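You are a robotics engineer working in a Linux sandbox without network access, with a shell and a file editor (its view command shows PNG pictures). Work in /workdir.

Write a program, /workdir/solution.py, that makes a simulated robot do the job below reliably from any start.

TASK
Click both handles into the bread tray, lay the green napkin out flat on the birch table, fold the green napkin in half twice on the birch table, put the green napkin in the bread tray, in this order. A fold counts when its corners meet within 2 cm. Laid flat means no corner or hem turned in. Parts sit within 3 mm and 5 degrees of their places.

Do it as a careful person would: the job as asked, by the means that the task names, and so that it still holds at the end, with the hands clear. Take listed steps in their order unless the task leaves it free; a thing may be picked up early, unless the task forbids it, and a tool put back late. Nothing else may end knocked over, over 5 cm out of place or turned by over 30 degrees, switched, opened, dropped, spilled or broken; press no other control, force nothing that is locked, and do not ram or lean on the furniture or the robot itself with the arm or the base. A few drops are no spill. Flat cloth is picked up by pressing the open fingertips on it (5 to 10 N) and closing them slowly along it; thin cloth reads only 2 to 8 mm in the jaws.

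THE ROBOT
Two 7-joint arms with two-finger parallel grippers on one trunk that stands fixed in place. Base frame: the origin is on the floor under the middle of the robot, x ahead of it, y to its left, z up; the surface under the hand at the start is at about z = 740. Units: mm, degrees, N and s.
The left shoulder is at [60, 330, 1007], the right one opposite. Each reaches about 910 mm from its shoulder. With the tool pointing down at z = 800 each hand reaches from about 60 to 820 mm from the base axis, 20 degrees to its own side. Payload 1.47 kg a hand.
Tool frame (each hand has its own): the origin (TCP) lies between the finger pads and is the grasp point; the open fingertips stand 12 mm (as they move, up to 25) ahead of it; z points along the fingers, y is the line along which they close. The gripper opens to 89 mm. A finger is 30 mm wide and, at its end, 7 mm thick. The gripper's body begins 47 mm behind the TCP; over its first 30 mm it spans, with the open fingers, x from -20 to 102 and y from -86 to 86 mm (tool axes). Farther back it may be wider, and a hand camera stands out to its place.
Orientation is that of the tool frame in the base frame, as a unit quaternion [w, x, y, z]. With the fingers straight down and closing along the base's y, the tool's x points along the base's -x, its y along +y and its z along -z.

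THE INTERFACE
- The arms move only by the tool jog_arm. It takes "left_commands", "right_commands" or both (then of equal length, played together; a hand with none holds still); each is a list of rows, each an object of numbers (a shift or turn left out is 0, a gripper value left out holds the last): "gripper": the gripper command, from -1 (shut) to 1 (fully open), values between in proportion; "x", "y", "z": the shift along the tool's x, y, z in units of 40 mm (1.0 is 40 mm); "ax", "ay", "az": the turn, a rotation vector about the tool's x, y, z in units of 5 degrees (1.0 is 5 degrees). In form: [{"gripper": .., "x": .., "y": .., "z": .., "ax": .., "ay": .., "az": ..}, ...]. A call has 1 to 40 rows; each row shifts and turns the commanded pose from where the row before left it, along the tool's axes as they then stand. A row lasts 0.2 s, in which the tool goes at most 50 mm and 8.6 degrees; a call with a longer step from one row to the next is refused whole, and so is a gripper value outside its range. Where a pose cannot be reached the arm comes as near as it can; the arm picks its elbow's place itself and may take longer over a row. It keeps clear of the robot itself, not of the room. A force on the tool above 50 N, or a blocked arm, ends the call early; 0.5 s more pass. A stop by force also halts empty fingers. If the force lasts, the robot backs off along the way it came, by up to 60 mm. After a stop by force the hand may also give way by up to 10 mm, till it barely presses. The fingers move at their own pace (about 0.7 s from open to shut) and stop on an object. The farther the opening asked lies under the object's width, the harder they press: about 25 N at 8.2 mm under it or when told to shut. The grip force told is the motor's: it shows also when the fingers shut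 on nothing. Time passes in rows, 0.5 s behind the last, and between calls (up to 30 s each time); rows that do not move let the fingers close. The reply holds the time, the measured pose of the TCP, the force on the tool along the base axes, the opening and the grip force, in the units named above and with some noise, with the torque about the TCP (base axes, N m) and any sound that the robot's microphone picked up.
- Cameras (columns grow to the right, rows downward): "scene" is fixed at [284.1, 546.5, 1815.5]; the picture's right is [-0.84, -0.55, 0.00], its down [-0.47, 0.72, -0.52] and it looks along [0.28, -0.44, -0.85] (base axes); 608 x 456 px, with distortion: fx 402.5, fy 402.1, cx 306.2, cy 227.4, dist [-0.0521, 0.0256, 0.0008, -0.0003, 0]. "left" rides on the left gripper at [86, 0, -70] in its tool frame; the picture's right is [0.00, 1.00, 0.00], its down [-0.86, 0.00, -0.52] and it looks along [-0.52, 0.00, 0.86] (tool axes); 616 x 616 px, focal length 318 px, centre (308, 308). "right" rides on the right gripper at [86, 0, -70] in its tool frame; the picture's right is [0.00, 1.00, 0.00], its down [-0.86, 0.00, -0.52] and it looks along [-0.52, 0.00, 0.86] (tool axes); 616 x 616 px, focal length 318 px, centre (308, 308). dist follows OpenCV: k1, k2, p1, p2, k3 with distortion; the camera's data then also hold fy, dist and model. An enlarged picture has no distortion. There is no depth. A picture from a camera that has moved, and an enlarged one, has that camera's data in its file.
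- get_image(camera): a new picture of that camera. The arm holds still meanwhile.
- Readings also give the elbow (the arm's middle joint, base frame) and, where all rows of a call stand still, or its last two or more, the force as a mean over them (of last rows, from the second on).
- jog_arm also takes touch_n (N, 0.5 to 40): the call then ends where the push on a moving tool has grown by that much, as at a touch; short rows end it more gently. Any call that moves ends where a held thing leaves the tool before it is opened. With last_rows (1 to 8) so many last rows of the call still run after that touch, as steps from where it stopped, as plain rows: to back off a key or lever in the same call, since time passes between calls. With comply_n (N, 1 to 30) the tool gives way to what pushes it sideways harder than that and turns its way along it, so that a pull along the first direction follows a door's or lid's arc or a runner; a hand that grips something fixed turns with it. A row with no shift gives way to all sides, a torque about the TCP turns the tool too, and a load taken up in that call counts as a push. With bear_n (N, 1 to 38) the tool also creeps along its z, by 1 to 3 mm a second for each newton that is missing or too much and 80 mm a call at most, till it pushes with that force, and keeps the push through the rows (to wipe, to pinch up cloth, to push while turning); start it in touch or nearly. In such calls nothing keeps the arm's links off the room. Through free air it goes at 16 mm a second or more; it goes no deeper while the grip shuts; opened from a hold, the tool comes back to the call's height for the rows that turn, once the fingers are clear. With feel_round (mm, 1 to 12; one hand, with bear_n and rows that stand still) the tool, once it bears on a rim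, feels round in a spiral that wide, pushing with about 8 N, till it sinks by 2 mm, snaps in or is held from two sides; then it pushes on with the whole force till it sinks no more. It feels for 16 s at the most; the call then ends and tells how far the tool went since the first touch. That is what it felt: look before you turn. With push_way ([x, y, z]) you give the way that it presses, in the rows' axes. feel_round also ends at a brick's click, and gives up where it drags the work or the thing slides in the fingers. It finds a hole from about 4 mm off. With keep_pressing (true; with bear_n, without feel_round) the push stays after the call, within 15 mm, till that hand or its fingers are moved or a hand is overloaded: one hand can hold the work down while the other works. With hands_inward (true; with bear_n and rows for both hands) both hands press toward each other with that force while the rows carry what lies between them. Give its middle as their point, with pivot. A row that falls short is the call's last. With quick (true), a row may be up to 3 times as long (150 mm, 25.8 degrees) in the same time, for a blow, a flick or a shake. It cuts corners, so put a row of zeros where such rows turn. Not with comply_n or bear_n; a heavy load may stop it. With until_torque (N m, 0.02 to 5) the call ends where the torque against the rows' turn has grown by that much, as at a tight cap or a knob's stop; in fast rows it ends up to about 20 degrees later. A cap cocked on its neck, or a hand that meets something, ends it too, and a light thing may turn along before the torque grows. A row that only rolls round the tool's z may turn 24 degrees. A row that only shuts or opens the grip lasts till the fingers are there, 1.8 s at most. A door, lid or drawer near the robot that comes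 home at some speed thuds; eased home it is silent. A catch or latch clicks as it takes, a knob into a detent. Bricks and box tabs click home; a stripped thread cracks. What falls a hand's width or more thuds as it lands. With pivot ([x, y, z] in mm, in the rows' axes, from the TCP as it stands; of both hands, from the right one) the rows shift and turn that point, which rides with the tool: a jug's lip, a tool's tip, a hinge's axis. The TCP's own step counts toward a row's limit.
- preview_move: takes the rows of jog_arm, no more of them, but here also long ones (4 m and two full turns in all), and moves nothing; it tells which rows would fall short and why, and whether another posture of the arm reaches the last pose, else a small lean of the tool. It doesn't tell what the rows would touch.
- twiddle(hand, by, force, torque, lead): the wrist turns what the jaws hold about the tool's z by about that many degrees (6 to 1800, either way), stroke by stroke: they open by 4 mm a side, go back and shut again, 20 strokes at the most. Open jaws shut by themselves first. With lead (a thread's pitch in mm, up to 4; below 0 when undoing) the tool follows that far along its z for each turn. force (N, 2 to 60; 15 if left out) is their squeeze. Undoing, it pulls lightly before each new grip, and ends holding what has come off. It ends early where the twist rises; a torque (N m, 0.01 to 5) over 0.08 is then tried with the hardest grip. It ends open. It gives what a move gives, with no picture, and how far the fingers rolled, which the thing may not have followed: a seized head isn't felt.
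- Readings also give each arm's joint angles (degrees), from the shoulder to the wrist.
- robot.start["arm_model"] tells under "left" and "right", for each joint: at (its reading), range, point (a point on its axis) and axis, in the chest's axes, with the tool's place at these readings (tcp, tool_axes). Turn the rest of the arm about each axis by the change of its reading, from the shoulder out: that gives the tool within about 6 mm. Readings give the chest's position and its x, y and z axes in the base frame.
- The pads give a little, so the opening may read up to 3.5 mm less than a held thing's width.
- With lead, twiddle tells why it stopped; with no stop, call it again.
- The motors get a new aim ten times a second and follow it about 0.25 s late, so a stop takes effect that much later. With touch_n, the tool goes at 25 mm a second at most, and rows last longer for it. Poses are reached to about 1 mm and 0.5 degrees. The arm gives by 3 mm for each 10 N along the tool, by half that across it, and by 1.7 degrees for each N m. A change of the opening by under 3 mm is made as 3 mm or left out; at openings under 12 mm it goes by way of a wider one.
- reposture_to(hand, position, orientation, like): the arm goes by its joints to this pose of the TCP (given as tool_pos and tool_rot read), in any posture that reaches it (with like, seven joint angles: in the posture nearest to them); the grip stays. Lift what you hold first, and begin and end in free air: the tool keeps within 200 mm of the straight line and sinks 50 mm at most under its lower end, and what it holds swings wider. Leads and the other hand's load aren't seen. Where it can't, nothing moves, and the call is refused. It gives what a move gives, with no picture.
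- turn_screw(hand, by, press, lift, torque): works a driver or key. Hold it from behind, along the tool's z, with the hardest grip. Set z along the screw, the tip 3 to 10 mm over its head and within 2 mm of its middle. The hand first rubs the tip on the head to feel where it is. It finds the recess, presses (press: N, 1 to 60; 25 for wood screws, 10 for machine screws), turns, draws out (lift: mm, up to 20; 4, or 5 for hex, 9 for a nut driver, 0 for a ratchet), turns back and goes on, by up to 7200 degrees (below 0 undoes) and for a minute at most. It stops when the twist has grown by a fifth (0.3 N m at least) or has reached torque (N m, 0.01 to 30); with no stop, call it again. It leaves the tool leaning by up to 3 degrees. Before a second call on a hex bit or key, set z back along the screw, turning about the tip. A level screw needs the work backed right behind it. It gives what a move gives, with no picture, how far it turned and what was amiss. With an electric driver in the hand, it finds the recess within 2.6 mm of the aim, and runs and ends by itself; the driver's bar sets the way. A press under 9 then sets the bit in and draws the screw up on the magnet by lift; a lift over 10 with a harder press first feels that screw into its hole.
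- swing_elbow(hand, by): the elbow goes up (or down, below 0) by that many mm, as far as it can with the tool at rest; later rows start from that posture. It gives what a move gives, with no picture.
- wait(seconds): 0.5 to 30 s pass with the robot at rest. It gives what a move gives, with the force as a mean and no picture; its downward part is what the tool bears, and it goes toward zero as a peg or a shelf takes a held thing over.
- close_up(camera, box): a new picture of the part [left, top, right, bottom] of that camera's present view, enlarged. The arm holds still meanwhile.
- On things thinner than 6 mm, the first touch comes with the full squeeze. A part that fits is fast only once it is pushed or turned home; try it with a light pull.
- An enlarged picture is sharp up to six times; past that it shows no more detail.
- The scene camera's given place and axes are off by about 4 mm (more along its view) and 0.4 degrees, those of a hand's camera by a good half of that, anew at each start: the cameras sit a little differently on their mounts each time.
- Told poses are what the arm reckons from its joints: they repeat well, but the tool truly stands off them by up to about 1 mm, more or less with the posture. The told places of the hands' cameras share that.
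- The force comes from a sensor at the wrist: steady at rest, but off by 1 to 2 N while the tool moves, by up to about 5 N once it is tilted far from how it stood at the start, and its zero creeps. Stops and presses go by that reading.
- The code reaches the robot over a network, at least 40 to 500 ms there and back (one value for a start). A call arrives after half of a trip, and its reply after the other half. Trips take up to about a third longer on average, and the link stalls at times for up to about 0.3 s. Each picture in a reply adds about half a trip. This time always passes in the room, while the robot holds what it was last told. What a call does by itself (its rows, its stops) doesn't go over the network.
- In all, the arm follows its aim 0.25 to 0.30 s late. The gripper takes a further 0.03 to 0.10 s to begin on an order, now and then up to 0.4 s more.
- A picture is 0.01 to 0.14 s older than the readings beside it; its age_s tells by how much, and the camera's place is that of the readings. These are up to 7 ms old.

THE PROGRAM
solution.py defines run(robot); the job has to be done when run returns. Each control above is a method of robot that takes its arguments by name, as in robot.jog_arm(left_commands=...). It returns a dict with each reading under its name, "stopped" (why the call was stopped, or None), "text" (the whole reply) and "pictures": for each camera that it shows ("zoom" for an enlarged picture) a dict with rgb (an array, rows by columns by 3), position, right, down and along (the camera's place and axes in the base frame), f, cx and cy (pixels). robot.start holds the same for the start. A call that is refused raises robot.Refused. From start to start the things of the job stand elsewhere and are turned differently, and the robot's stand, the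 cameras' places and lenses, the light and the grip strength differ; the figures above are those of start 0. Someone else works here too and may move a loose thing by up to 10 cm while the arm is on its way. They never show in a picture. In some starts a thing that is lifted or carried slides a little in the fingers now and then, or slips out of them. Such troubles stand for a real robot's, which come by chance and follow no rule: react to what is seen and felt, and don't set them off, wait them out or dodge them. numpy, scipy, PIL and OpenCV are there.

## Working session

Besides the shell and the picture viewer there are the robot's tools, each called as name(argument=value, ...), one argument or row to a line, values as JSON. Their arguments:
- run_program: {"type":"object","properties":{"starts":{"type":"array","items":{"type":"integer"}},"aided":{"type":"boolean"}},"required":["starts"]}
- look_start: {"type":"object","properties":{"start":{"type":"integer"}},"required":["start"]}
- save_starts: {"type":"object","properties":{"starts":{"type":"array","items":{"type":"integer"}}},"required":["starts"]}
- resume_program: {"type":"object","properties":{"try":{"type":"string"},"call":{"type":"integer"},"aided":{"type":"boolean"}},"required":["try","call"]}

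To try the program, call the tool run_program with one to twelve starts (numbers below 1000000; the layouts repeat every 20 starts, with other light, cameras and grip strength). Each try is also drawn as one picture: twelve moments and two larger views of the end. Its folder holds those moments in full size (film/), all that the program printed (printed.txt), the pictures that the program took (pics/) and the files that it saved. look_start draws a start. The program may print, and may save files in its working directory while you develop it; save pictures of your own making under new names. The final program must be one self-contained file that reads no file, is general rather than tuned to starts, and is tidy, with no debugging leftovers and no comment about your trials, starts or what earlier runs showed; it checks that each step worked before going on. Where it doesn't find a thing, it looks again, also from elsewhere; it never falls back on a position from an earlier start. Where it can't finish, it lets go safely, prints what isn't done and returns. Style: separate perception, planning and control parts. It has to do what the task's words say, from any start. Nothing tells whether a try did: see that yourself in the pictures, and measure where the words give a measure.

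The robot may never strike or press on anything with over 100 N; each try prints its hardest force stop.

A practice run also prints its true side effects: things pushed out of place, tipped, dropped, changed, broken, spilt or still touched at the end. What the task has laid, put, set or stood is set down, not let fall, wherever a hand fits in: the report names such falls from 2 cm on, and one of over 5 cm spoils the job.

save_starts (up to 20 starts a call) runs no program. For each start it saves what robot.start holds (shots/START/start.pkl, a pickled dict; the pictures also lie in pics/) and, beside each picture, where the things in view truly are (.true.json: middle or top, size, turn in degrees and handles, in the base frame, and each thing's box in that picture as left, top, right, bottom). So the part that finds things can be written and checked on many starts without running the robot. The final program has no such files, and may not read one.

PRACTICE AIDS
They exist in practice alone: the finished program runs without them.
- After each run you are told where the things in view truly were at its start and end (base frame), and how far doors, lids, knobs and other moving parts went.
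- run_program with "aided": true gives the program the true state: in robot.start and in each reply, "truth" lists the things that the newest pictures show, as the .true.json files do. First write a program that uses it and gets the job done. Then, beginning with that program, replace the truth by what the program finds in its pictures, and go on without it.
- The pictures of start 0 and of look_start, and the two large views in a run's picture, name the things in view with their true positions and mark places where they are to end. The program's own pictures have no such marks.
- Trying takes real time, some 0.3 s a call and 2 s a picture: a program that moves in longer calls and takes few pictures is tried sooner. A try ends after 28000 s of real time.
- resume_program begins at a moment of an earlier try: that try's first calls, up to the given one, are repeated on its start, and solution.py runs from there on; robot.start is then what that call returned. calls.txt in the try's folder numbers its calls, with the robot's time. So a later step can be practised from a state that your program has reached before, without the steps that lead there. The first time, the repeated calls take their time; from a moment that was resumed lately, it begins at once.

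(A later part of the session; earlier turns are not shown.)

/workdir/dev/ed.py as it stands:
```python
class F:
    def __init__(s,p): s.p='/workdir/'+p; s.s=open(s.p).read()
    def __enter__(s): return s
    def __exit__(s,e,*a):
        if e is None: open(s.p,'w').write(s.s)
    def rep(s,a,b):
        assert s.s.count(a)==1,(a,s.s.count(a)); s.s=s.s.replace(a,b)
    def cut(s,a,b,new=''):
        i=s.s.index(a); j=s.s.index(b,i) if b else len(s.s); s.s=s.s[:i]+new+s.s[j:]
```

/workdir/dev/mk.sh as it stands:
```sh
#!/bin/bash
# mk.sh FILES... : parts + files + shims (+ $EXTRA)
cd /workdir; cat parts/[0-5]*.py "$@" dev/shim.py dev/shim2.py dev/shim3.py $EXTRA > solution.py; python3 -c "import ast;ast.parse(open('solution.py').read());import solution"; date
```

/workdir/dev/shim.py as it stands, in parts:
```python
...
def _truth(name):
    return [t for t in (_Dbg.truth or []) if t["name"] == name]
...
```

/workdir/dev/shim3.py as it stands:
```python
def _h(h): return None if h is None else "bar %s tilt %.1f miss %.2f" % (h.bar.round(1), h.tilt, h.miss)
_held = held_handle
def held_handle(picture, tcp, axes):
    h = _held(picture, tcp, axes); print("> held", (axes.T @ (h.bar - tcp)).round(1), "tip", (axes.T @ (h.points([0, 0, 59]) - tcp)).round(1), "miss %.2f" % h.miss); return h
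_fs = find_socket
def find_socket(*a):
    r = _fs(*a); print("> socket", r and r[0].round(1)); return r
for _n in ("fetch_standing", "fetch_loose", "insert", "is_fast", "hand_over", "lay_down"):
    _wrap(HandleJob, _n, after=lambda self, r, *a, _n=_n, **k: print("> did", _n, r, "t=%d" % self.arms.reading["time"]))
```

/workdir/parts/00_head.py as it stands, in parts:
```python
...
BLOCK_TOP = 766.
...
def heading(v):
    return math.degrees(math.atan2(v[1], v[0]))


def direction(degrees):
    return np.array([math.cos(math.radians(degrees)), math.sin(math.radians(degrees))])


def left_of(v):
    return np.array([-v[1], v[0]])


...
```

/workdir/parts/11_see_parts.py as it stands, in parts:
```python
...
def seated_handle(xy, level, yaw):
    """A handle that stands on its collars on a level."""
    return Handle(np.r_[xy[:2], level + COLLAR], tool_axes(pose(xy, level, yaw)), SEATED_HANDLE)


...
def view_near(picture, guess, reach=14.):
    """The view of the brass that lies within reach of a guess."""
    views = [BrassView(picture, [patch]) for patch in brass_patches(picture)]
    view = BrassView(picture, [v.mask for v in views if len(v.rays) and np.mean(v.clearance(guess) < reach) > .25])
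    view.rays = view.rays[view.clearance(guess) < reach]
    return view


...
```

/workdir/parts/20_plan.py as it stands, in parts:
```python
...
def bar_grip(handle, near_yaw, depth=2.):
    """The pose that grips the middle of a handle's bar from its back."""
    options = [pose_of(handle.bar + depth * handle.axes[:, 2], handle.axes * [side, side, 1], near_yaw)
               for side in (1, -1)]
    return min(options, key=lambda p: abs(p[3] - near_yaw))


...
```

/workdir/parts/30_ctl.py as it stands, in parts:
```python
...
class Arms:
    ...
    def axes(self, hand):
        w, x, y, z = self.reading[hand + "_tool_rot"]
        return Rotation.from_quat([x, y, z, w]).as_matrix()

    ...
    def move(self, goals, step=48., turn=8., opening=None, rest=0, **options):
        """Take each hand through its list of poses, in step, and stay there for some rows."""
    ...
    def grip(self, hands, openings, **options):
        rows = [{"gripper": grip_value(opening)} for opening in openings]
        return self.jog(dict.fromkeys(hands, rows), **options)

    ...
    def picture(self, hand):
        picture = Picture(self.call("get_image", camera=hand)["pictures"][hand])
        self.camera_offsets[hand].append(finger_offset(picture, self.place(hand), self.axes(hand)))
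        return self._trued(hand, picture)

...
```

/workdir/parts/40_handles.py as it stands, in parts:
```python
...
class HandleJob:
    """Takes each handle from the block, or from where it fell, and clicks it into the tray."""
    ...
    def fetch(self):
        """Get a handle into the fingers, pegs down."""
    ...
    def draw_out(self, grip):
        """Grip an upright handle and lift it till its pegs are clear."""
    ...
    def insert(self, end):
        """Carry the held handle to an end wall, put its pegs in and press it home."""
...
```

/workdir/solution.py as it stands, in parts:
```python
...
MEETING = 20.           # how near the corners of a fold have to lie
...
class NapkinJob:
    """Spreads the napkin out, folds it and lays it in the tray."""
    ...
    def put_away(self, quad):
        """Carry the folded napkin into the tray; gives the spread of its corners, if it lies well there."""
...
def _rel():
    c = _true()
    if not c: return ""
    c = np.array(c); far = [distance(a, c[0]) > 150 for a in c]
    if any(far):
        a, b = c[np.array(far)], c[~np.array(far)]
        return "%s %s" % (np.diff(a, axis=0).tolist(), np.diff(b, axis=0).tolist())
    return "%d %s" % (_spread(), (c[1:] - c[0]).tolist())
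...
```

View /workdir/tmp/m.png

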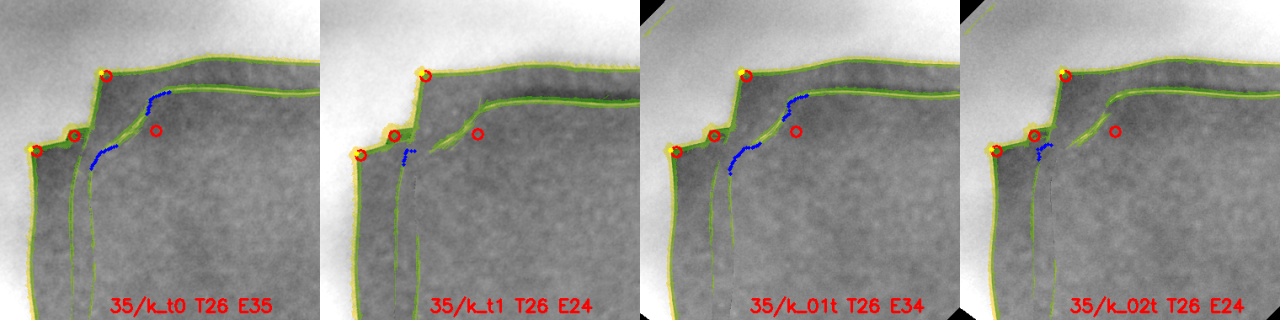

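```bash
cd /workdir; cat dev/mock2.py | head -70; cat > dev/xA.py <<'EOF'


LAST_BEGINNING = 660.
TIME_LIMIT = 920.
_fold_twice = NapkinJob.fold_twice
def _ft(self, quad):
    q, s = _fold_twice(self, quad)
    print("! twice", round(min(s, 999)), "t=%d" % self.arms.time, _rel().replace(", ", ","))
    if q and MEETING < s < 32 and self.arms.time < 560:      # data on the carry
        self.put_away(q)
    return q, s
NapkinJob.fold_twice = _ft
EOF
EXTRA=dev/xA.py bash dev/mk.sh; python3 -m pyflakes solution.py 2>/dev/null | head
```

```text
import sys; sys.path.insert(0,'/workdir/dev'); from mock import *
import inspect
tri=[[290,-150],[540,80],[290,300]]; sq=[[285,-65],[637,-65],[637,287],[285,287]]; h1=[[285,-65],[637,-65],[637,112],[285,112]]; h2=[[285,-65],[462,-65],[462,112],[285,112]]
intray=[[290,-570],[467,-570],[467,-393],[290,-393]]
state=dict(shape=heap)
class M(Mock):
    def get_image(s,camera):
        st=[f.function for f in inspect.stack()]
        sh=wedge if 'take_tip' in st else tri if 'take_neighbour' in st else state['shape']
        s.shapes=[sh]; return Mock.get_image(s,camera)
def after(cls,name,*shapes):
    f=getattr(cls,name); it=iter(shapes)
    def g(*a,**k):
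        r=f(*a,**k); state['shape']=next(it); return r
    setattr(cls,name,g)
N=S.NapkinJob
after(N,'shake_out',flat,flat,flat); after(N,'relay',sq,sq); after(N,'carry_edge',h1,h2,h1,h2); after(N,'lift',intray,intray)
S.finger_offset=lambda *a: 0.
S.cloth_left=lambda *a: False
verdicts=iter([False,True]); f=S.lies_in_tray; S.lies_in_tray=lambda *a: (print('in tray',f(*a)),next(verdicts))[1]
S.find_tray=lambda *a: S.Tray(np.array([379.,-484]),np.array([0,1.]))
def hrun(self): self.overview([450,-410])
S.HandleJob.run=hrun
os.makedirs('/workdir/tmp/mock',exist_ok=True); os.chdir('/workdir/tmp/mock'); S.run(M([heap],1))
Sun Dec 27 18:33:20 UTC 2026
```

```bash
cd /workdir; cat >> dev/mock2.py <<'EOF'
print(''.join(l for l in open('log.txt') if l[0] in '!NT' or 'Error' in l or 'in tray' in l)[-1500:])
EOF
sed -i 's/^S.cloth_left=.*/S.cloth_left=lambda *a: False\nsp=iter([19,12,30,12,14,14,14]); S._cs=lambda *a: next(sp)/' dev/mock2.py; timeout 300 python3 dev/mock2.py 2>&1 | tail -22 | cut -c1-220
```

```text
real 4 s; ! flat t=124 ! fold1 True t=160  ! fold2 True t=197  ! E19/TNone ! E12/TNone ! twice 12 t=214  ! put 999 t=265  ! flat t=328 ! fold1 True t=364  ! fold2 True t=400  ! E30/TNone ! E12/TNone ! twice 12 t=418  ! E
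! flat t=124
! fold1 True t=160 
! fold2 True t=197 
! E19/TNone
! E12/TNone
! twice 12 t=214 
in tray True
! put 999 t=265 
! flat t=328
! fold1 True t=364 
! fold2 True t=400 
! E30/TNone
! E12/TNone
! twice 12 t=418 
in tray True
! E14/TNone
! put 14 t=471 
```

run_program(
  starts=[23,27,28,30,31,32,33,34,36,37,21,25],
  aided=true,
)

```text
start 23: the program ran to its end; ended at 95 s after 49 calls; force stops 0; side effects: none; picture: runs/076_start23/film.png
truly, at the start (base frame, mm): bread tray middle [419.0, -475.0, 756.0], turned -86.0 degrees; brass handle middle [644.0, -544.0, 779.0], turned -173.0 degrees; brass handle middle [630.0, -425.0, 779.0], turned -173.0 degrees; green napkin middle [584.0, 226.0, 761.0], its own corners [[503.0, 154.0, 741.0], [540.0, 271.0, 742.0], [533.0, 302.0, 764.0], [720.0, 163.0, 741.0]], 23% lying open; birch table top [646.0, -430.0, 740.0], turned -90.0 degrees; bread tray top [419.0, -475.0, 748.0], turned -86.0 degrees
truly, at the end (base frame, mm): bread tray middle [419.0, -475.0, 756.0], turned -86.0 degrees; brass handle middle [644.0, -544.0, 779.0], turned -173.0 degrees; brass handle middle [630.0, -425.0, 779.0], turned -173.0 degrees; green napkin middle [584.0, 226.0, 761.0], its own corners [[503.0, 154.0, 741.0], [540.0, 271.0, 742.0], [533.0, 302.0, 764.0], [720.0, 163.0, 741.0]], 23% lying open; birch table top [646.0, -430.0, 740.0], turned -90.0 degrees; bread tray top [419.0, -475.0, 748.0], turned -86.0 degrees; handle block middle [637.0, -485.0, 753.0], turned -83.0 degrees
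real 173 s;

start 27: the program ran to its end; ended at 85 s after 49 calls; force stops 0; side effects: none; picture: runs/076_start27/film.png
truly, at the start (base frame, mm): bread tray middle [359.0, -350.0, 756.0], turned -84.0 degrees; brass handle middle [586.0, -410.0, 779.0], turned -167.0 degrees; brass handle middle [559.0, -293.0, 779.0], turned -167.0 degrees; green napkin middle [513.0, 373.0, 761.0], its own corners [[432.0, 320.0, 741.0], [472.0, 429.0, 742.0], [465.0, 409.0, 775.0], [659.0, 320.0, 744.0]], 22% lying open; birch table top [596.0, -280.0, 740.0], turned -90.0 degrees; bread tray top [359.0, -350.0, 748.0], turned -84.0 degrees; handle block middle [573.0, -351.0, 753.0], turned -77.0 degrees
truly, at the end (base frame, mm): bread tray middle [359.0, -350.0, 756.0], turned -84.0 degrees; brass handle middle [586.0, -410.0, 779.0], turned -167.0 degrees; brass handle middle [559.0, -293.0, 779.0], turned -167.0 degrees; green napkin middle [513.0, 373.0, 761.0], its own corners [[432.0, 320.0, 741.0], [472.0, 429.0, 742.0], [465.0, 409.0, 775.0], [659.0, 320.0, 744.0]], 22% lying open; birch table top [596.0, -280.0, 740.0], turned -90.0 degrees; bread tray top [359.0, -350.0, 748.0], turned -84.0 degrees; handle block middle [573.0, -351.0, 753.0], turned -77.0 degrees
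real 165 s;

start 28: the program ran to its end; ended at 88 s after 49 calls; force stops 0; side effects: none; picture: runs/076_start28/film.png
truly, at the start (base frame, mm): bread tray middle [389.0, -426.0, 756.0], turned -91.0 degrees; brass handle middle [587.0, -496.0, 779.0], turned -176.0 degrees; brass handle middle [579.0, -376.0, 779.0], turned -176.0 degrees; green napkin middle [499.0, 232.0, 759.0], its own corners [[411.0, 167.0, 741.0], [447.0, 289.0, 741.0], [435.0, 319.0, 771.0], [658.0, 167.0, 741.0]], 30% lying open; birch table top [596.0, -380.0, 740.0], turned -90.0 degrees; bread tray top [389.0, -426.0, 748.0], turned -91.0 degrees; handle block middle [583.0, -436.0, 753.0], turned -86.0 degrees
truly, at the end (base frame, mm): bread tray middle [389.0, -426.0, 756.0], turned -91.0 degrees; brass handle middle [587.0, -496.0, 779.0], turned -176.0 degrees; brass handle middle [579.0, -376.0, 779.0], turned -176.0 degrees; green napkin middle [499.0, 232.0, 759.0], its own corners [[411.0, 167.0, 741.0], [447.0, 289.0, 741.0], [435.0, 319.0, 771.0], [658.0, 167.0, 741.0]], 30% lying open; birch table top [596.0, -380.0, 740.0], turned -90.0 degrees; bread tray top [389.0, -426.0, 748.0], turned -91.0 degrees; handle block middle [583.0, -436.0, 753.0], turned -86.0 degrees
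real 155 s;

start 30: the program ran to its end; ended at 102 s after 49 calls; force stops 0; side effects: none; picture: runs/076_start30/film.png
truly, at the start (base frame, mm): bread tray middle [424.0, -365.0, 756.0], turned -86.0 degrees; brass handle middle [641.0, -438.0, 779.0], turned -174.0 degrees; brass handle middle [629.0, -319.0, 779.0], turned -174.0 degrees; green napkin middle [582.0, 310.0, 760.0], its own corners [[475.0, 271.0, 741.0], [555.0, 379.0, 743.0], [578.0, 362.0, 757.0], [695.0, 193.0, 741.0]], 27% lying open; birch table top [646.0, -330.0, 740.0], turned -90.0 degrees; bread tray top [424.0, -365.0, 748.0], turned -86.0 degrees; handle block middle [635.0, -379.0, 753.0], turned -84.0 degrees
truly, at the end (base frame, mm): bread tray middle [424.0, -365.0, 756.0], turned -86.0 degrees; brass handle middle [641.0, -438.0, 779.0], turned -174.0 degrees; brass handle middle [629.0, -319.0, 779.0], turned -174.0 degrees; green napkin middle [582.0, 310.0, 760.0], its own corners [[475.0, 271.0, 741.0], [555.0, 379.0, 743.0], [578.0, 362.0, 757.0], [695.0, 193.0, 741.0]], 27% lying open; birch table top [646.0, -330.0, 740.0], turned -90.0 degrees; bread tray top [424.0, -365.0, 748.0], turned -86.0 degrees; handle block middle [635.0, -379.0, 753.0], turned -84.0 degrees
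real 176 s;

start 31: the program ran to its end; ended at 102 s after 49 calls; force stops 0; side effects: none; picture: runs/076_start31/film.png
truly, at the start (base frame, mm): bread tray middle [415.0, -474.0, 756.0], turned -84.0 degrees; brass handle middle [611.0, -550.0, 779.0], turned -177.0 degrees; brass handle middle [606.0, -431.0, 779.0], turned -177.0 degrees; green napkin middle [498.0, 195.0, 760.0], its own corners [[391.0, 143.0, 741.0], [434.0, 225.0, 741.0], [470.0, 243.0, 762.0], [642.0, 115.0, 741.0]], 29% lying open; birch table top [646.0, -430.0, 740.0], turned -90.0 degrees; bread tray top [415.0, -474.0, 748.0], turned -84.0 degrees; handle block middle [609.0, -491.0, 753.0], turned -87.0 degrees
truly, at the end (base frame, mm): bread tray middle [415.0, -474.0, 756.0], turned -84.0 degrees; brass handle middle [611.0, -550.0, 779.0], turned -177.0 degrees; brass handle middle [606.0, -431.0, 779.0], turned -177.0 degrees; green napkin middle [498.0, 195.0, 760.0], its own corners [[391.0, 143.0, 741.0], [434.0, 225.0, 741.0], [470.0, 243.0, 762.0], [642.0, 115.0, 741.0]], 29% lying open; birch table top [646.0, -430.0, 740.0], turned -90.0 degrees; bread tray top [415.0, -474.0, 748.0], turned -84.0 degrees; handle block middle [609.0, -491.0, 753.0], turned -87.0 degrees
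real 180 s;

start 32: the program ran to its end; ended at 101 s after 49 calls; force stops 0; side effects: none; picture: runs/076_start32/film.png
truly, at the start (base frame, mm): bread tray middle [379.0, -484.0, 756.0], turned -84.0 degrees; brass handle middle [583.0, -563.0, 779.0], turned -179.0 degrees; brass handle middle [581.0, -443.0, 779.0], turned -179.0 degrees; green napkin middle [462.0, 168.0, 761.0], its own corners [[370.0, 119.0, 741.0], [414.0, 233.0, 741.0], [447.0, 192.0, 771.0], [514.0, 76.0, 741.0]], 21% lying open; birch table top [596.0, -430.0, 740.0], turned -90.0 degrees; bread tray top [379.0, -484.0, 748.0], turned -84.0 degrees; handle block middle [582.0, -503.0, 753.0], turned -89.0 degrees
truly, at the end (base frame, mm): bread tray middle [379.0, -484.0, 756.0], turned -84.0 degrees; brass handle middle [583.0, -563.0, 779.0], turned -179.0 degrees; brass handle middle [581.0, -443.0, 779.0], turned -179.0 degrees; green napkin middle [462.0, 168.0, 761.0], its own corners [[370.0, 119.0, 741.0], [414.0, 233.0, 741.0], [447.0, 192.0, 771.0], [514.0, 76.0, 741.0]], 21% lying open; birch table top [596.0, -430.0, 740.0], turned -90.0 degrees; bread tray top [379.0, -484.0, 748.0], turned -84.0 degrees; handle block middle [582.0, -503.0, 753.0], turned -89.0 degrees
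real 176 s;

start 33: the program ran to its end; ended at 104 s after 49 calls; force stops 0; side effects: none; picture: runs/076_start33/film.png
truly, at the start (base frame, mm): bread tray middle [417.0, -434.0, 756.0], turned -87.0 degrees; brass handle middle [632.0, -511.0, 779.0], turned 174.0 degrees; brass handle middle [644.0, -391.0, 779.0], turned 174.0 degrees; green napkin middle [544.0, 309.0, 759.0], its own corners [[456.0, 253.0, 741.0], [494.0, 356.0, 741.0], [505.0, 339.0, 771.0], [714.0, 282.0, 741.0]], 27% lying open; birch table top [646.0, -380.0, 740.0], turned -90.0 degrees; bread tray top [417.0, -434.0, 748.0], turned -87.0 degrees
truly, at the end (base frame, mm): bread tray middle [417.0, -434.0, 756.0], turned -87.0 degrees; brass handle middle [632.0, -511.0, 779.0], turned 174.0 degrees; brass handle middle [644.0, -391.0, 779.0], turned 174.0 degrees; green napkin middle [544.0, 309.0, 759.0], its own corners [[456.0, 253.0, 741.0], [494.0, 356.0, 741.0], [505.0, 339.0, 771.0], [714.0, 282.0, 741.0]], 27% lying open; birch table top [646.0, -380.0, 740.0], turned -90.0 degrees; bread tray top [417.0, -434.0, 748.0], turned -87.0 degrees; handle block middle [638.0, -451.0, 753.0], turned -96.0 degrees
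real 177 s;

start 34: the program ran to its end; ended at 97 s after 49 calls; force stops 0; side effects: none; picture: runs/076_start34/film.png
truly, at the start (base frame, mm): bread tray middle [388.0, -451.0, 756.0], turned -92.0 degrees; brass handle middle [576.0, -509.0, 779.0], turned 172.0 degrees; brass handle middle [592.0, -390.0, 779.0], turned 172.0 degrees; green napkin middle [507.0, 203.0, 761.0], its own corners [[405.0, 138.0, 741.0], [476.0, 267.0, 742.0], [487.0, 270.0, 783.0], [585.0, 99.0, 741.0]], 27% lying open; birch table top [596.0, -380.0, 740.0], turned -90.0 degrees; bread tray top [388.0, -451.0, 748.0], turned -92.0 degrees; handle block middle [584.0, -450.0, 753.0], turned -98.0 degrees
truly, at the end (base frame, mm): bread tray middle [388.0, -451.0, 756.0], turned -92.0 degrees; brass handle middle [576.0, -509.0, 779.0], turned 172.0 degrees; brass handle middle [592.0, -390.0, 779.0], turned 172.0 degrees; green napkin middle [507.0, 203.0, 761.0], its own corners [[405.0, 138.0, 741.0], [476.0, 267.0, 742.0], [487.0, 270.0, 783.0], [585.0, 99.0, 741.0]], 27% lying open; birch table top [596.0, -380.0, 740.0], turned -90.0 degrees; bread tray top [388.0, -451.0, 748.0], turned -92.0 degrees; handle block middle [584.0, -450.0, 753.0], turned -98.0 degrees
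real 176 s;

start 36: the program ran to its end; ended at 109 s after 49 calls; force stops 0; side effects: none; picture: runs/076_start36/film.png
truly, at the start (base frame, mm): bread tray middle [377.0, -364.0, 756.0], turned -84.0 degrees; brass handle middle [576.0, -464.0, 779.0], turned 170.0 degrees; brass handle middle [597.0, -346.0, 779.0], turned 170.0 degrees; green napkin middle [498.0, 325.0, 761.0], its own corners [[417.0, 272.0, 741.0], [454.0, 394.0, 741.0], [461.0, 354.0, 778.0], [589.0, 234.0, 741.0]], 21% lying open; birch table top [596.0, -330.0, 740.0], turned -90.0 degrees; bread tray top [377.0, -364.0, 748.0], turned -84.0 degrees; handle block middle [586.0, -405.0, 753.0], turned -100.0 degrees
truly, at the end (base frame, mm): bread tray middle [377.0, -364.0, 756.0], turned -84.0 degrees; brass handle middle [576.0, -464.0, 779.0], turned 170.0 degrees; brass handle middle [597.0, -346.0, 779.0], turned 170.0 degrees; green napkin middle [498.0, 325.0, 761.0], its own corners [[417.0, 272.0, 741.0], [454.0, 394.0, 741.0], [461.0, 354.0, 778.0], [589.0, 234.0, 741.0]], 21% lying open; bread tray top [377.0, -364.0, 748.0], turned -84.0 degrees; handle block middle [586.0, -405.0, 753.0], turned -100.0 degrees
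real 196 s;

start 37: the program ran to its end; ended at 97 s after 49 calls; force stops 0; side effects: none; picture: runs/076_start37/film.png
truly, at the start (base frame, mm): bread tray middle [360.0, -442.0, 756.0], turned -99.0 degrees; brass handle middle [556.0, -507.0, 779.0], turned 179.0 degrees; brass handle middle [558.0, -387.0, 779.0], turned 179.0 degrees; green napkin middle [505.0, 249.0, 759.0], its own corners [[421.0, 162.0, 741.0], [450.0, 301.0, 742.0], [489.0, 298.0, 769.0], [650.0, 170.0, 741.0]], 31% lying open; birch table top [596.0, -380.0, 740.0], turned -90.0 degrees; bread tray top [360.0, -442.0, 748.0], turned -99.0 degrees; handle block middle [557.0, -447.0, 753.0], turned -91.0 degrees
truly, at the end (base frame, mm): bread tray middle [360.0, -442.0, 756.0], turned -99.0 degrees; brass handle middle [556.0, -507.0, 779.0], turned 179.0 degrees; brass handle middle [558.0, -387.0, 779.0], turned 179.0 degrees; green napkin middle [505.0, 249.0, 759.0], its own corners [[421.0, 162.0, 741.0], [450.0, 301.0, 742.0], [489.0, 298.0, 769.0], [650.0, 170.0, 741.0]], 31% lying open; birch table top [596.0, -380.0, 740.0], turned -90.0 degrees; bread tray top [360.0, -442.0, 748.0], turned -99.0 degrees; handle block middle [557.0, -447.0, 753.0], turned -91.0 degrees
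real 182 s;

start 21: the program ran to its end; ended at 90 s after 49 calls; force stops 0; side effects: none; picture: runs/076_start21/film.png
truly, at the start (base frame, mm): bread tray middle [364.0, -325.0, 756.0], turned -89.0 degrees; brass handle middle [565.0, -394.0, 779.0], turned 179.0 degrees; brass handle middle [568.0, -274.0, 779.0], turned 179.0 degrees; green napkin middle [505.0, 382.0, 761.0], its own corners [[407.0, 346.0, 741.0], [475.0, 445.0, 744.0], [465.0, 454.0, 743.0], [597.0, 286.0, 741.0]], 24% lying open; birch table top [596.0, -280.0, 740.0], turned -90.0 degrees; bread tray top [364.0, -325.0, 748.0], turned -89.0 degrees; handle block middle [566.0, -334.0, 753.0], turned -91.0 degrees
truly, at the end (base frame, mm): bread tray middle [364.0, -325.0, 756.0], turned -89.0 degrees; brass handle middle [565.0, -394.0, 779.0], turned 179.0 degrees; brass handle middle [568.0, -274.0, 779.0], turned 179.0 degrees; green napkin middle [505.0, 382.0, 761.0], its own corners [[407.0, 346.0, 741.0], [475.0, 445.0, 744.0], [465.0, 454.0, 743.0], [597.0, 286.0, 741.0]], 24% lying open; birch table top [596.0, -280.0, 740.0], turned -90.0 degrees; bread tray top [364.0, -325.0, 748.0], turned -89.0 degrees; handle block middle [566.0, -334.0, 753.0], turned -91.0 degrees
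real 176 s;

start 25: the program ran to its end; ended at 99 s after 49 calls; force stops 0; side effects: none; picture: runs/076_start25/film.png
truly, at the start (base frame, mm): bread tray middle [371.0, -448.0, 756.0], turned -88.0 degrees; brass handle middle [566.0, -495.0, 779.0], turned -180.0 degrees; brass handle middle [566.0, -375.0, 779.0], turned -180.0 degrees; green napkin middle [489.0, 204.0, 760.0], its own corners [[395.0, 158.0, 741.0], [465.0, 267.0, 741.0], [457.0, 260.0, 755.0], [620.0, 93.0, 741.0]], 26% lying open; birch table top [596.0, -380.0, 740.0], turned -90.0 degrees; bread tray top [371.0, -448.0, 748.0], turned -88.0 degrees; handle block middle [566.0, -435.0, 753.0], turned -90.0 degrees
truly, at the end (base frame, mm): bread tray middle [371.0, -448.0, 756.0], turned -88.0 degrees; brass handle middle [566.0, -495.0, 779.0], turned -180.0 degrees; brass handle middle [566.0, -375.0, 779.0], turned -180.0 degrees; green napkin middle [489.0, 204.0, 760.0], its own corners [[395.0, 158.0, 741.0], [465.0, 267.0, 741.0], [457.0, 260.0, 755.0], [620.0, 93.0, 741.0]], 26% lying open; birch table top [596.0, -380.0, 740.0], turned -90.0 degrees; bread tray top [371.0, -448.0, 748.0], turned -88.0 degrees; handle block middle [566.0, -435.0, 753.0], turned -90.0 degrees
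real 169 s;
```

```bash
cd /workdir; head -14 runs/076_start23/log.txt | cut -c1-200; tail -3 runs/076_start23/log.txt | cut -c1-200; ls runs/076_start23/pics | head; cat parts/11_see_parts.py | sed -n 1,140p
```

```text
    #1 t=5.2 jog_arm  | r [414.9, -410.5, 1110.7, 180.0, 14.9, 0.1] F[0.0, 0.0, 0.0] M[0.01, 0.01, 0.0] g88.8/0 T [[503,154,741],[540,271,742],[533,302,764],[720,163,741]]
    #3 t=9.4 jog_arm  | r [607.9, -592.0, 882.2, 96.3, 0.7, -0.4] F[0.1, -0.1, 0.2] M[0.01, 0.02, 0.0] g29.5/0 T [[503,154,741],[540,271,742],[533,302,764],[720,163,741]]
> did fetch_standing False t=9
    #5 t=12.5 jog_arm  | r [415.0, -410.7, 1110.9, 180.1, 14.8, 0.1] F[-0.2, -0.2, -0.6] M[0.03, -0.05, 0.01] g88.8/0 T [[503,154,741],[540,271,742],[533,302,764],[720,163,741]]
    #7 t=16.0 jog_arm  | r [606.8, -590.5, 881.0, 96.3, 0.3, 0.0] F[-0.3, 0.2, 0.3] M[-0.01, -0.04, 0.01] g29.5/0 T [[503,154,741],[540,271,742],[533,302,764],[720,163,741]]
> did fetch_standing False t=16
    #9 t=19.9 jog_arm  | r [416.6, -409.7, 1108.6, 179.9, 15.1, 0.1] F[0.0, -0.1, 0.1] M[0.01, 0.01, 0.0] g88.8/0 T [[503,154,741],[540,271,742],[533,302,764],[720,163,741]]
    #11 t=23.4 jog_arm  | r [605.7, -592.4, 880.6, 96.5, -0.1, -0.1] F[0.0, 0.4, -0.1] M[-0.05, -0.01, 0.0] g29.5/0 T [[503,154,741],[540,271,742],[533,302,764],[720,163,741]]
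> did fetch_standing False t=23
    #13 t=26.6 jog_arm  | r [413.6, -409.6, 1110.0, 179.8, 15.3, 0.1] F[-0.1, -0.1, 0.2] M[0.0, -0.01, 0.0] g88.8/0 T [[503,154,741],[540,271,742],[533,302,764],[720,163,741]]
    #15 t=30.8 jog_arm  | r [606.4, -591.3, 881.9, 96.6, 0.2, 0.0] F[0.0, -0.1, 0.0] M[0.01, 0.0, 0.0] g29.5/0 T [[503,154,741],[540,271,742],[533,302,764],[720,163,741]]
> did fetch_standing False t=30
    #17 t=34.7 jog_arm  | r [414.8, -409.4, 1108.1, 179.8, 14.8, -0.3] F[-0.1, -0.2, -0.2] M[0.02, -0.02, 0.0] g88.3/0 T [[503,154,741],[540,271,742],[533,302,764],[720,163,741]]
    #19 t=38.4 jog_arm  | r [609.6, -590.7, 881.6, 96.6, 0.6, -0.2] F[0.1, -0.1, 0.7] M[0.0, 0.01, 0.0] g30.4/0 T [[503,154,741],[540,271,742],[533,302,764],[720,163,741]]
> did fetch_standing False t=88
Not done: click both handles into the tray, lay the napkin out flat, fold the napkin in half twice, put the napkin in the tray (a handle does not click in).
    #49 t=94.9 jog_arm  | l [379.8, 380.3, 1020.8, 169.9, -0.1, 0.0] F[-0.2, 0.0, -0.3] M[0.0, -0.02, 0.01] g88.8/0 | r [380.8, -329.7, 1019.9, 190.2, 0.2, 0.1] F[-0.3, -0.1, 0.3] M[0.01, -0.03, 0.0] 
000_left.json
000_left.png
000_right.json
000_right.png
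000_scene.json
000_scene.png
003_right.json
003_right.png
005_right.json
005_right.png
def handle_spheres():
    """The handle as spheres (along the bar, across it, toward the pegs, radius)."""
    bend, spheres = 12.5, []
    for side in (-1, 1):
        leg = side * PEG_SPACING / 2
        spheres += [(side * b, 0, 0, 4) for b in np.arange(0, abs(leg) - bend, 1.5)]
        spheres += [(leg - side * bend * (1 - math.sin(a)), 0, bend * (1 - math.cos(a)), 4)
                    for a in np.linspace(0, math.pi / 2, 14)]
        spheres += [(leg, 0, p, 4) for p in np.arange(bend + 1.5, PEG_TIP - 4, 1.5)]
        rings = ((5., COLLAR - 3), (5., COLLAR - 1), (3., PEG_TIP - 1.4), (2.6, PEG_TIP - 1))
        spheres += [(leg + radius * math.cos(a), radius * math.sin(a), p, 1.)
                    for a in np.linspace(0, 2 * math.pi, 24, endpoint=False) for radius, p in rings]
    return np.array(spheres, float)


WHOLE_HANDLE = handle_spheres()
SEATED_HANDLE = WHOLE_HANDLE[WHOLE_HANDLE[:, 2] + WHOLE_HANDLE[:, 3] < COLLAR + .1]


@dataclass
class Handle:
    """A handle's pose: the middle of its bar and its axes (along the bar, across, to the pegs)."""
    bar: np.ndarray
    axes: np.ndarray
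    shape: np.ndarray       # the spheres that can be seen
    miss: float = 0.        # how badly the pose fits the pictures, in mm

    def points(self, local):
        return self.bar + np.asarray(local, float) @ self.axes.T

    def corners(self):
        return self.points([(b, 0, p) for b in (-48, 48) for p in (-6, PEG_TIP + 2)])

    @property
    def tilt(self):
        return angle_between(self.axes[:, 2], [0, 0, -1])


def seated_handle(xy, level, yaw):
    """A handle that stands on its collars on a level."""
    return Handle(np.r_[xy[:2], level + COLLAR], tool_axes(pose(xy, level, yaw)), SEATED_HANDLE)


def brass_patches(picture):
    """Masks of the brass things, the largest first."""
    soft = cv2.GaussianBlur(picture.rgb.astype(np.float32), (0, 0), .7) + 7.
    gold = np.log(np.sqrt(soft[..., 0] * soft[..., 1]) / soft[..., 2])
    gold -= np.median(gold[picture.wood]) if picture.wood.sum() > 2000 else .45
    brass = ndimage.binary_closing(gold > .27, np.ones((3, 3)))
    labels, count = ndimage.label(ndimage.binary_dilation(brass, iterations=3))     # bridges the glints
    seeds = ndimage.sum(gold > .6, labels, range(1, count + 1))
    return [ndimage.binary_fill_holes(brass & (labels == k + 1)) for k in np.argsort(-seeds) if seeds[k] > 40]


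def patch_place(picture, patch, level):
    return picture.on_level(np.argwhere(patch)[:, ::-1], level).mean(0)


class BrassView:
    """The rays that graze the brass in one picture, away from the dark fingers."""

    def __init__(self, picture, patches):
        self.picture = picture
        self.mask = np.any(patches, 0) if patches else np.zeros(picture.rgb.shape[:2], bool)
        self.gaps = cv2.distanceTransform((~self.mask).astype(np.uint8), cv2.DIST_L2, 3)
        darkest = ndimage.minimum_filter(picture.brightness, 5)
        lit = darkest > .2 * np.percentile(picture.brightness, 80)
        pixels = np.vstack([np.argwhere(np.diff(self.mask, axis=0) & lit[1:])[:, ::-1] + [0, .5],
                            np.argwhere(np.diff(self.mask, axis=1) & lit[:, 1:])[:, ::-1] + [.5, 0]])
        rays = picture.rays(np.random.default_rng(0).permutation(pixels)[:400])
        self.rays = rays / np.linalg.norm(rays, axis=1, keepdims=True)

    def clearance(self, handle):
        """How far each ray passes from the handle's surface."""
        centres = handle.points(handle.shape[:, :3]) - self.picture.position
        aside = np.sqrt(np.maximum((centres ** 2).sum(1) - (self.rays @ centres.T) ** 2, 0))
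        return (aside - handle.shape[:, 3]).min(1)

    def share_seen(self, handle):
        """The share of the handle that falls on brass."""
        points = handle.points(handle.shape[handle.shape[:, 3] == 4, :3])
        gaps = ndimage.map_coordinates(self.gaps, self.picture.pixels(points)[:, ::-1].T, order=0, cval=1e3)
        return float(np.mean(gaps * distance(handle.bar, self.picture.position) / self.picture.focal < 3.))


def view_near(picture, guess, reach=14.):
    """The view of the brass that lies within reach of a guess."""
    views = [BrassView(picture, [patch]) for patch in brass_patches(picture)]
    view = BrassView(picture, [v.mask for v in views if len(v.rays) and np.mean(v.clearance(guess) < reach) > .25])
    view.rays = view.rays[view.clearance(guess) < reach]
    return view


def fit_handle(views, guess, shift=(20., 20., 20.), turn=(20., 20., 20.), rounds=30, scales=(6., 1.5, .5)):
    """The pose near the guess that fits the views; shift and turn say how sure the guess is."""
    spread = np.r_[shift, turn, .3]     # the last is how much too thin the brass looks

    def moved(x):
        turned = guess.axes @ Rotation.from_rotvec(x[3:6], degrees=True).as_matrix()
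        return Handle(guess.bar + guess.axes @ x[:3], turned, guess.shape)

    def misses(x):
        return np.concatenate([view.clearance(moved(x)) for view in views]) + x[6]

    def residuals(x, scale):
        miss = misses(x)
        return np.r_[np.sign(miss) * np.sqrt(np.log1p((miss / scale) ** 2)), 2 * x / spread]

    x = np.zeros(7)
    if sum(len(view.rays) for view in views) < 40:
        return Handle(guess.bar, guess.axes, guess.shape, math.inf)
    for scale in scales:
        x = least_squares(residuals, x, args=(scale,), x_scale=np.minimum(spread, 1.), max_nfev=rounds, xtol=1e-4).x
    handle = moved(x)
    unseen = 1 - np.mean([view.share_seen(handle) for view in views])
    miss = np.clip(misses(x), -5., 5.)
    handle.miss = float(np.mean(np.maximum(miss, -miss / 3)) + 5 * unseen)
    return handle


def seated_in(picture, patch, level):
    """The handle that the patch shows, if it stands on its collars on this level."""
    middle, along, _ = fit_line(picture.on_level(np.argwhere(patch)[:, ::-1], level + COLLAR - 8))
    guess = seated_handle(middle, level, heading(along))
    handle = fit_handle([BrassView(picture, [patch])], guess, (20, 20, 1.5), (1, 1, 20))
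    return handle if handle.miss < .8 else None


def held_handle(picture, tcp, axes):
    """The handle whose bar is in the fingers; it may have slid along them."""
    guesses = [Handle(tcp + slid * axes[:, 2], axes, WHOLE_HANDLE) for slid in (0., 8., 16.)]
    view = view_near(picture, guesses[1])
    return min((fit_handle([view], guess, (12, 3, 8), (10, 2, .6), scales=(2., .5)) for guess in guesses),
               key=lambda handle: handle.miss)


def loose_handle(views):
    """The pose of a handle that lies or stands in any way, from views of it alone."""
    spots = [(view.picture.position, unit(view.rays.mean(0))) for view in views]
    planes = [np.eye(3) - np.outer(ray, ray) for _, ray in spots]
```

```bash
cd /workdir; python3 - <<'EOF'
import cv2,glob,numpy as np
fs=['runs/076_start23/pics/005_right.png','runs/076_start28/pics/005_right.png','runs/070_start23/pics/005_right.png','runs/070_start22/pics/005_right.png']
print([sorted(glob.glob(f.rsplit('/',1)[0]+'/*right.png'))[:4] for f in fs][0])
ims=[cv2.resize(cv2.imread(f),(450,450)) for f in fs]
cv2.imwrite('tmp/m.png',np.hstack(ims))
EOF
diff dev/old/parts_1645/40_handles.py parts/40_handles.py; diff dev/old/parts_1645/11_see_parts.py parts/11_see_parts.py; cat runs/076_start23/pics/005_right.json | head -c 600
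```

```text
['runs/076_start23/pics/000_right.png', 'runs/076_start23/pics/003_right.png', 'runs/076_start23/pics/005_right.png', 'runs/076_start23/pics/008_right.png']
64c64
<         aside = 45 * left_of(direction(grip[3])) - 15 * direction(grip[3])
---
>         aside = 45 * left_of(direction(grip[3])) - 42 * direction(grip[3])
{"position": [616.0, -676.5, 952.8], "right": [-0.994, -0.1089, -0.011], "down": [-0.0993, 0.8548, 0.5094], "along": [-0.0461, 0.5074, -0.8605], "f": 317.9, "cx": 308.0, "cy": 308.0, "age_s": 0.093}
```

View /workdir/tmp/m.png

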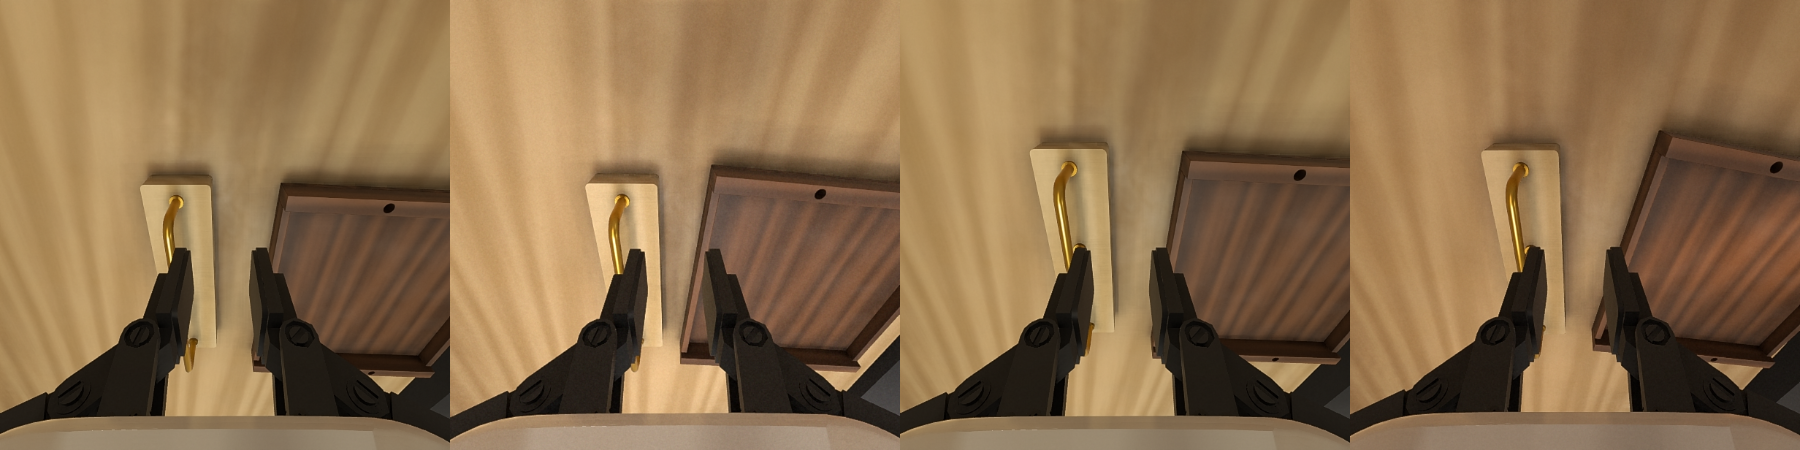

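```bash
cd /workdir; cat > tmp/e.py <<'EOF'
import sys; sys.path.insert(0,'dev')
from ed import F
with F('parts/40_handles.py') as f:
    f.rep("""        aside = 45 * left_of(direction(grip[3])) - 42 * direction(grip[3])
        arms.move({hand: grip + [*aside, 75, 0, 0, 0]}, opening=30)
        handle = fit_handle([view_near(arms.picture(hand), handle, 10.)], handle, (20, 20, 3), (2, 2, 10),
                            scales=(2., .5))
        upright = seated_handle(handle.bar, BLOCK_TOP, heading(handle.axes[:, 0]))
        return handle.miss < .8 and self.draw_out(bar_grip(upright, grip[3]))
""","""        for side in (45, -45):
            aside = side * left_of(direction(grip[3])) + 32 * direction(grip[3])
            arms.move({hand: grip + [*aside, 75, 0, 0, 0]}, opening=30)
            seen = fit_handle([view_near(arms.picture(hand), handle, 10.)], handle, (20, 20, 3), (2, 2, 10),
                              scales=(2., .5))
            if seen.miss < .8:
                return self.draw_out(bar_grip(seated_handle(seen.bar, BLOCK_TOP, heading(seen.axes[:, 0])), grip[3]))
        return False
""")
EOF
python3 tmp/e.py; cat >> dev/shim3.py <<'EOF'
_fit = fit_handle
def fit_handle(views, guess, *a, **k):
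    h = _fit(views, guess, *a, **k)
    if a[:1] == ((20, 20, 3),):
        t = [np.array(x["middle"]) for x in _truth("brass handle")]
        print("> close", _h(h), t and min((h.bar[:2] - x[:2] for x in t), key=np.linalg.norm).round(1))
    return h
EOF
python3 - <<'EOF'
import pickle,glob,json
f=glob.glob('/workdir/shots/*/pics/*.true.json')[0]; print(open(f).read()[:500])
EOF
cat > dev/xH.py <<'EOF'


def do_job(arms, open_steps):
    h = HandleJob(arms)
    print("! fetched", h.fetch())
    print("!", *[l for l in open("log.txt").read().split("\n") if l.startswith("> close")])
def stand_clear(arms): pass
EOF
EXTRA=dev/xH.py bash dev/mk.sh
```

```text
{"time_s": 0.0, "things": [{"name": "bread tray", "centre": [419.0, -475.0, 756.0], "size": [272.0, 256.0, 32.0], "yaw": -86.0, "tilt": 0, "foot_top_z": [740.0, 772.0], "box": [252, 290, 356, 400]}, {"name": "brass handle", "centre": [643.0, -544.0, 779.0], "size": [12.0, 92.0, 65.0], "yaw": -173.0, "tilt": 0, "foot_top_z": [746.0, 811.0], "box": [379, 341, 394, 379]}, {"name": "brass handle", "centre": [630.0, -425.0, 779.0], "size": [12.0, 92.0, 65.0], "yaw": -173.0, "tilt": 0, "foot_top_z": [
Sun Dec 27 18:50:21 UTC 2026
```

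```bash
cd /workdir; sed -i 's/x\["middle"\]/x["centre"]/' dev/shim3.py; EXTRA=dev/xH.py bash dev/mk.sh
```

```text
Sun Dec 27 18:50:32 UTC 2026
```

run_program(
  starts=[23,27,36],
  aided=true,
)

```text
start 23: the program ran to its end; ended at 18 s after 9 calls; force stops 0; side effects: bread handle0 is still touched; picture: runs/077_start23/film.png
truly, at the start (base frame, mm): bread tray middle [419.0, -475.0, 756.0], turned -86.0 degrees; brass handle middle [644.0, -544.0, 779.0], turned -173.0 degrees; brass handle middle [630.0, -425.0, 779.0], turned -173.0 degrees; green napkin middle [584.0, 226.0, 761.0], its own corners [[503.0, 154.0, 741.0], [540.0, 271.0, 742.0], [533.0, 302.0, 764.0], [720.0, 163.0, 741.0]], 23% lying open; birch table top [646.0, -430.0, 740.0], turned -90.0 degrees; bread tray top [419.0, -475.0, 748.0], turned -86.0 degrees
truly, at the end (base frame, mm): bread tray middle [419.0, -475.0, 756.0], turned -86.0 degrees; brass handle middle [643.0, -544.0, 827.0], turned -174.0 degrees; brass handle middle [630.0, -425.0, 779.0], turned -174.0 degrees; green napkin middle [584.0, 226.0, 761.0], its own corners [[503.0, 154.0, 741.0], [540.0, 271.0, 742.0], [533.0, 302.0, 764.0], [720.0, 163.0, 741.0]], 23% lying open; birch table top [646.0, -430.0, 740.0], turned -90.0 degrees; bread tray top [419.0, -475.0, 748.0], turned -86.0 degrees; handle block middle [636.0, -485.0, 753.0], turned -84.0 degrees
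real 30 s; ! fetched True ! > close bar [ 644.  -547.2  808.5] tilt 0.9 miss 0.12 [-0.  -3.2]

start 27: the program ran to its end; ended at 16 s after 9 calls; force stops 0; side effects: bread handle0 is still touched; picture: runs/077_start27/film.png
truly, at the start (base frame, mm): bread tray middle [359.0, -350.0, 756.0], turned -84.0 degrees; brass handle middle [586.0, -410.0, 779.0], turned -167.0 degrees; brass handle middle [559.0, -293.0, 779.0], turned -167.0 degrees; green napkin middle [513.0, 373.0, 761.0], its own corners [[432.0, 320.0, 741.0], [472.0, 429.0, 742.0], [465.0, 409.0, 775.0], [659.0, 320.0, 744.0]], 22% lying open; birch table top [596.0, -280.0, 740.0], turned -90.0 degrees; bread tray top [359.0, -350.0, 748.0], turned -84.0 degrees; handle block middle [573.0, -351.0, 753.0], turned -77.0 degrees
truly, at the end (base frame, mm): bread tray middle [359.0, -350.0, 756.0], turned -84.0 degrees; brass handle middle [586.0, -410.0, 827.0], turned -167.0 degrees; brass handle middle [559.0, -293.0, 779.0], turned -167.0 degrees; green napkin middle [513.0, 373.0, 761.0], its own corners [[432.0, 320.0, 741.0], [472.0, 429.0, 742.0], [465.0, 409.0, 775.0], [659.0, 320.0, 744.0]], 22% lying open; birch table top [596.0, -280.0, 740.0], turned -90.0 degrees; bread tray top [359.0, -350.0, 748.0], turned -84.0 degrees; handle block middle [573.0, -351.0, 753.0], turned -77.0 degrees
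real 25 s; ! fetched True ! > close bar [ 586.4 -408.9  802.4] tilt 0.7 miss 0.11 [0.4 1.1]

start 36: the program ran to its end; ended at 18 s after 9 calls; force stops 0; side effects: bread handle0 is still touched; picture: runs/077_start36/film.png
truly, at the start (base frame, mm): bread tray middle [377.0, -364.0, 756.0], turned -84.0 degrees; brass handle middle [576.0, -464.0, 779.0], turned 170.0 degrees; brass handle middle [597.0, -346.0, 779.0], turned 170.0 degrees; green napkin middle [498.0, 325.0, 761.0], its own corners [[417.0, 272.0, 741.0], [454.0, 394.0, 741.0], [461.0, 354.0, 778.0], [589.0, 234.0, 741.0]], 21% lying open; birch table top [596.0, -330.0, 740.0], turned -90.0 degrees; bread tray top [377.0, -364.0, 748.0], turned -84.0 degrees; handle block middle [586.0, -405.0, 753.0], turned -100.0 degrees
truly, at the end (base frame, mm): bread tray middle [377.0, -364.0, 756.0], turned -84.0 degrees; brass handle middle [576.0, -464.0, 826.0], turned 170.0 degrees; brass handle middle [597.0, -346.0, 779.0], turned 170.0 degrees; green napkin middle [498.0, 325.0, 761.0], its own corners [[417.0, 272.0, 741.0], [454.0, 394.0, 741.0], [461.0, 354.0, 778.0], [589.0, 234.0, 741.0]], 21% lying open; bread tray top [377.0, -364.0, 748.0], turned -84.0 degrees; handle block middle [586.0, -405.0, 753.0], turned -100.0 degrees
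real 29 s; ! fetched True ! > close bar [ 576.4 -463.8  802.5] tilt 0.3 miss 0.11 [0.4 0.2]
```

```bash
cd /workdir; EXTRA=dev/xA.py bash dev/mk.sh; rm -rf dev/old/parts_1855; cp -r parts dev/old/parts_1855
```

```text
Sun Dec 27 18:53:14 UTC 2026
```

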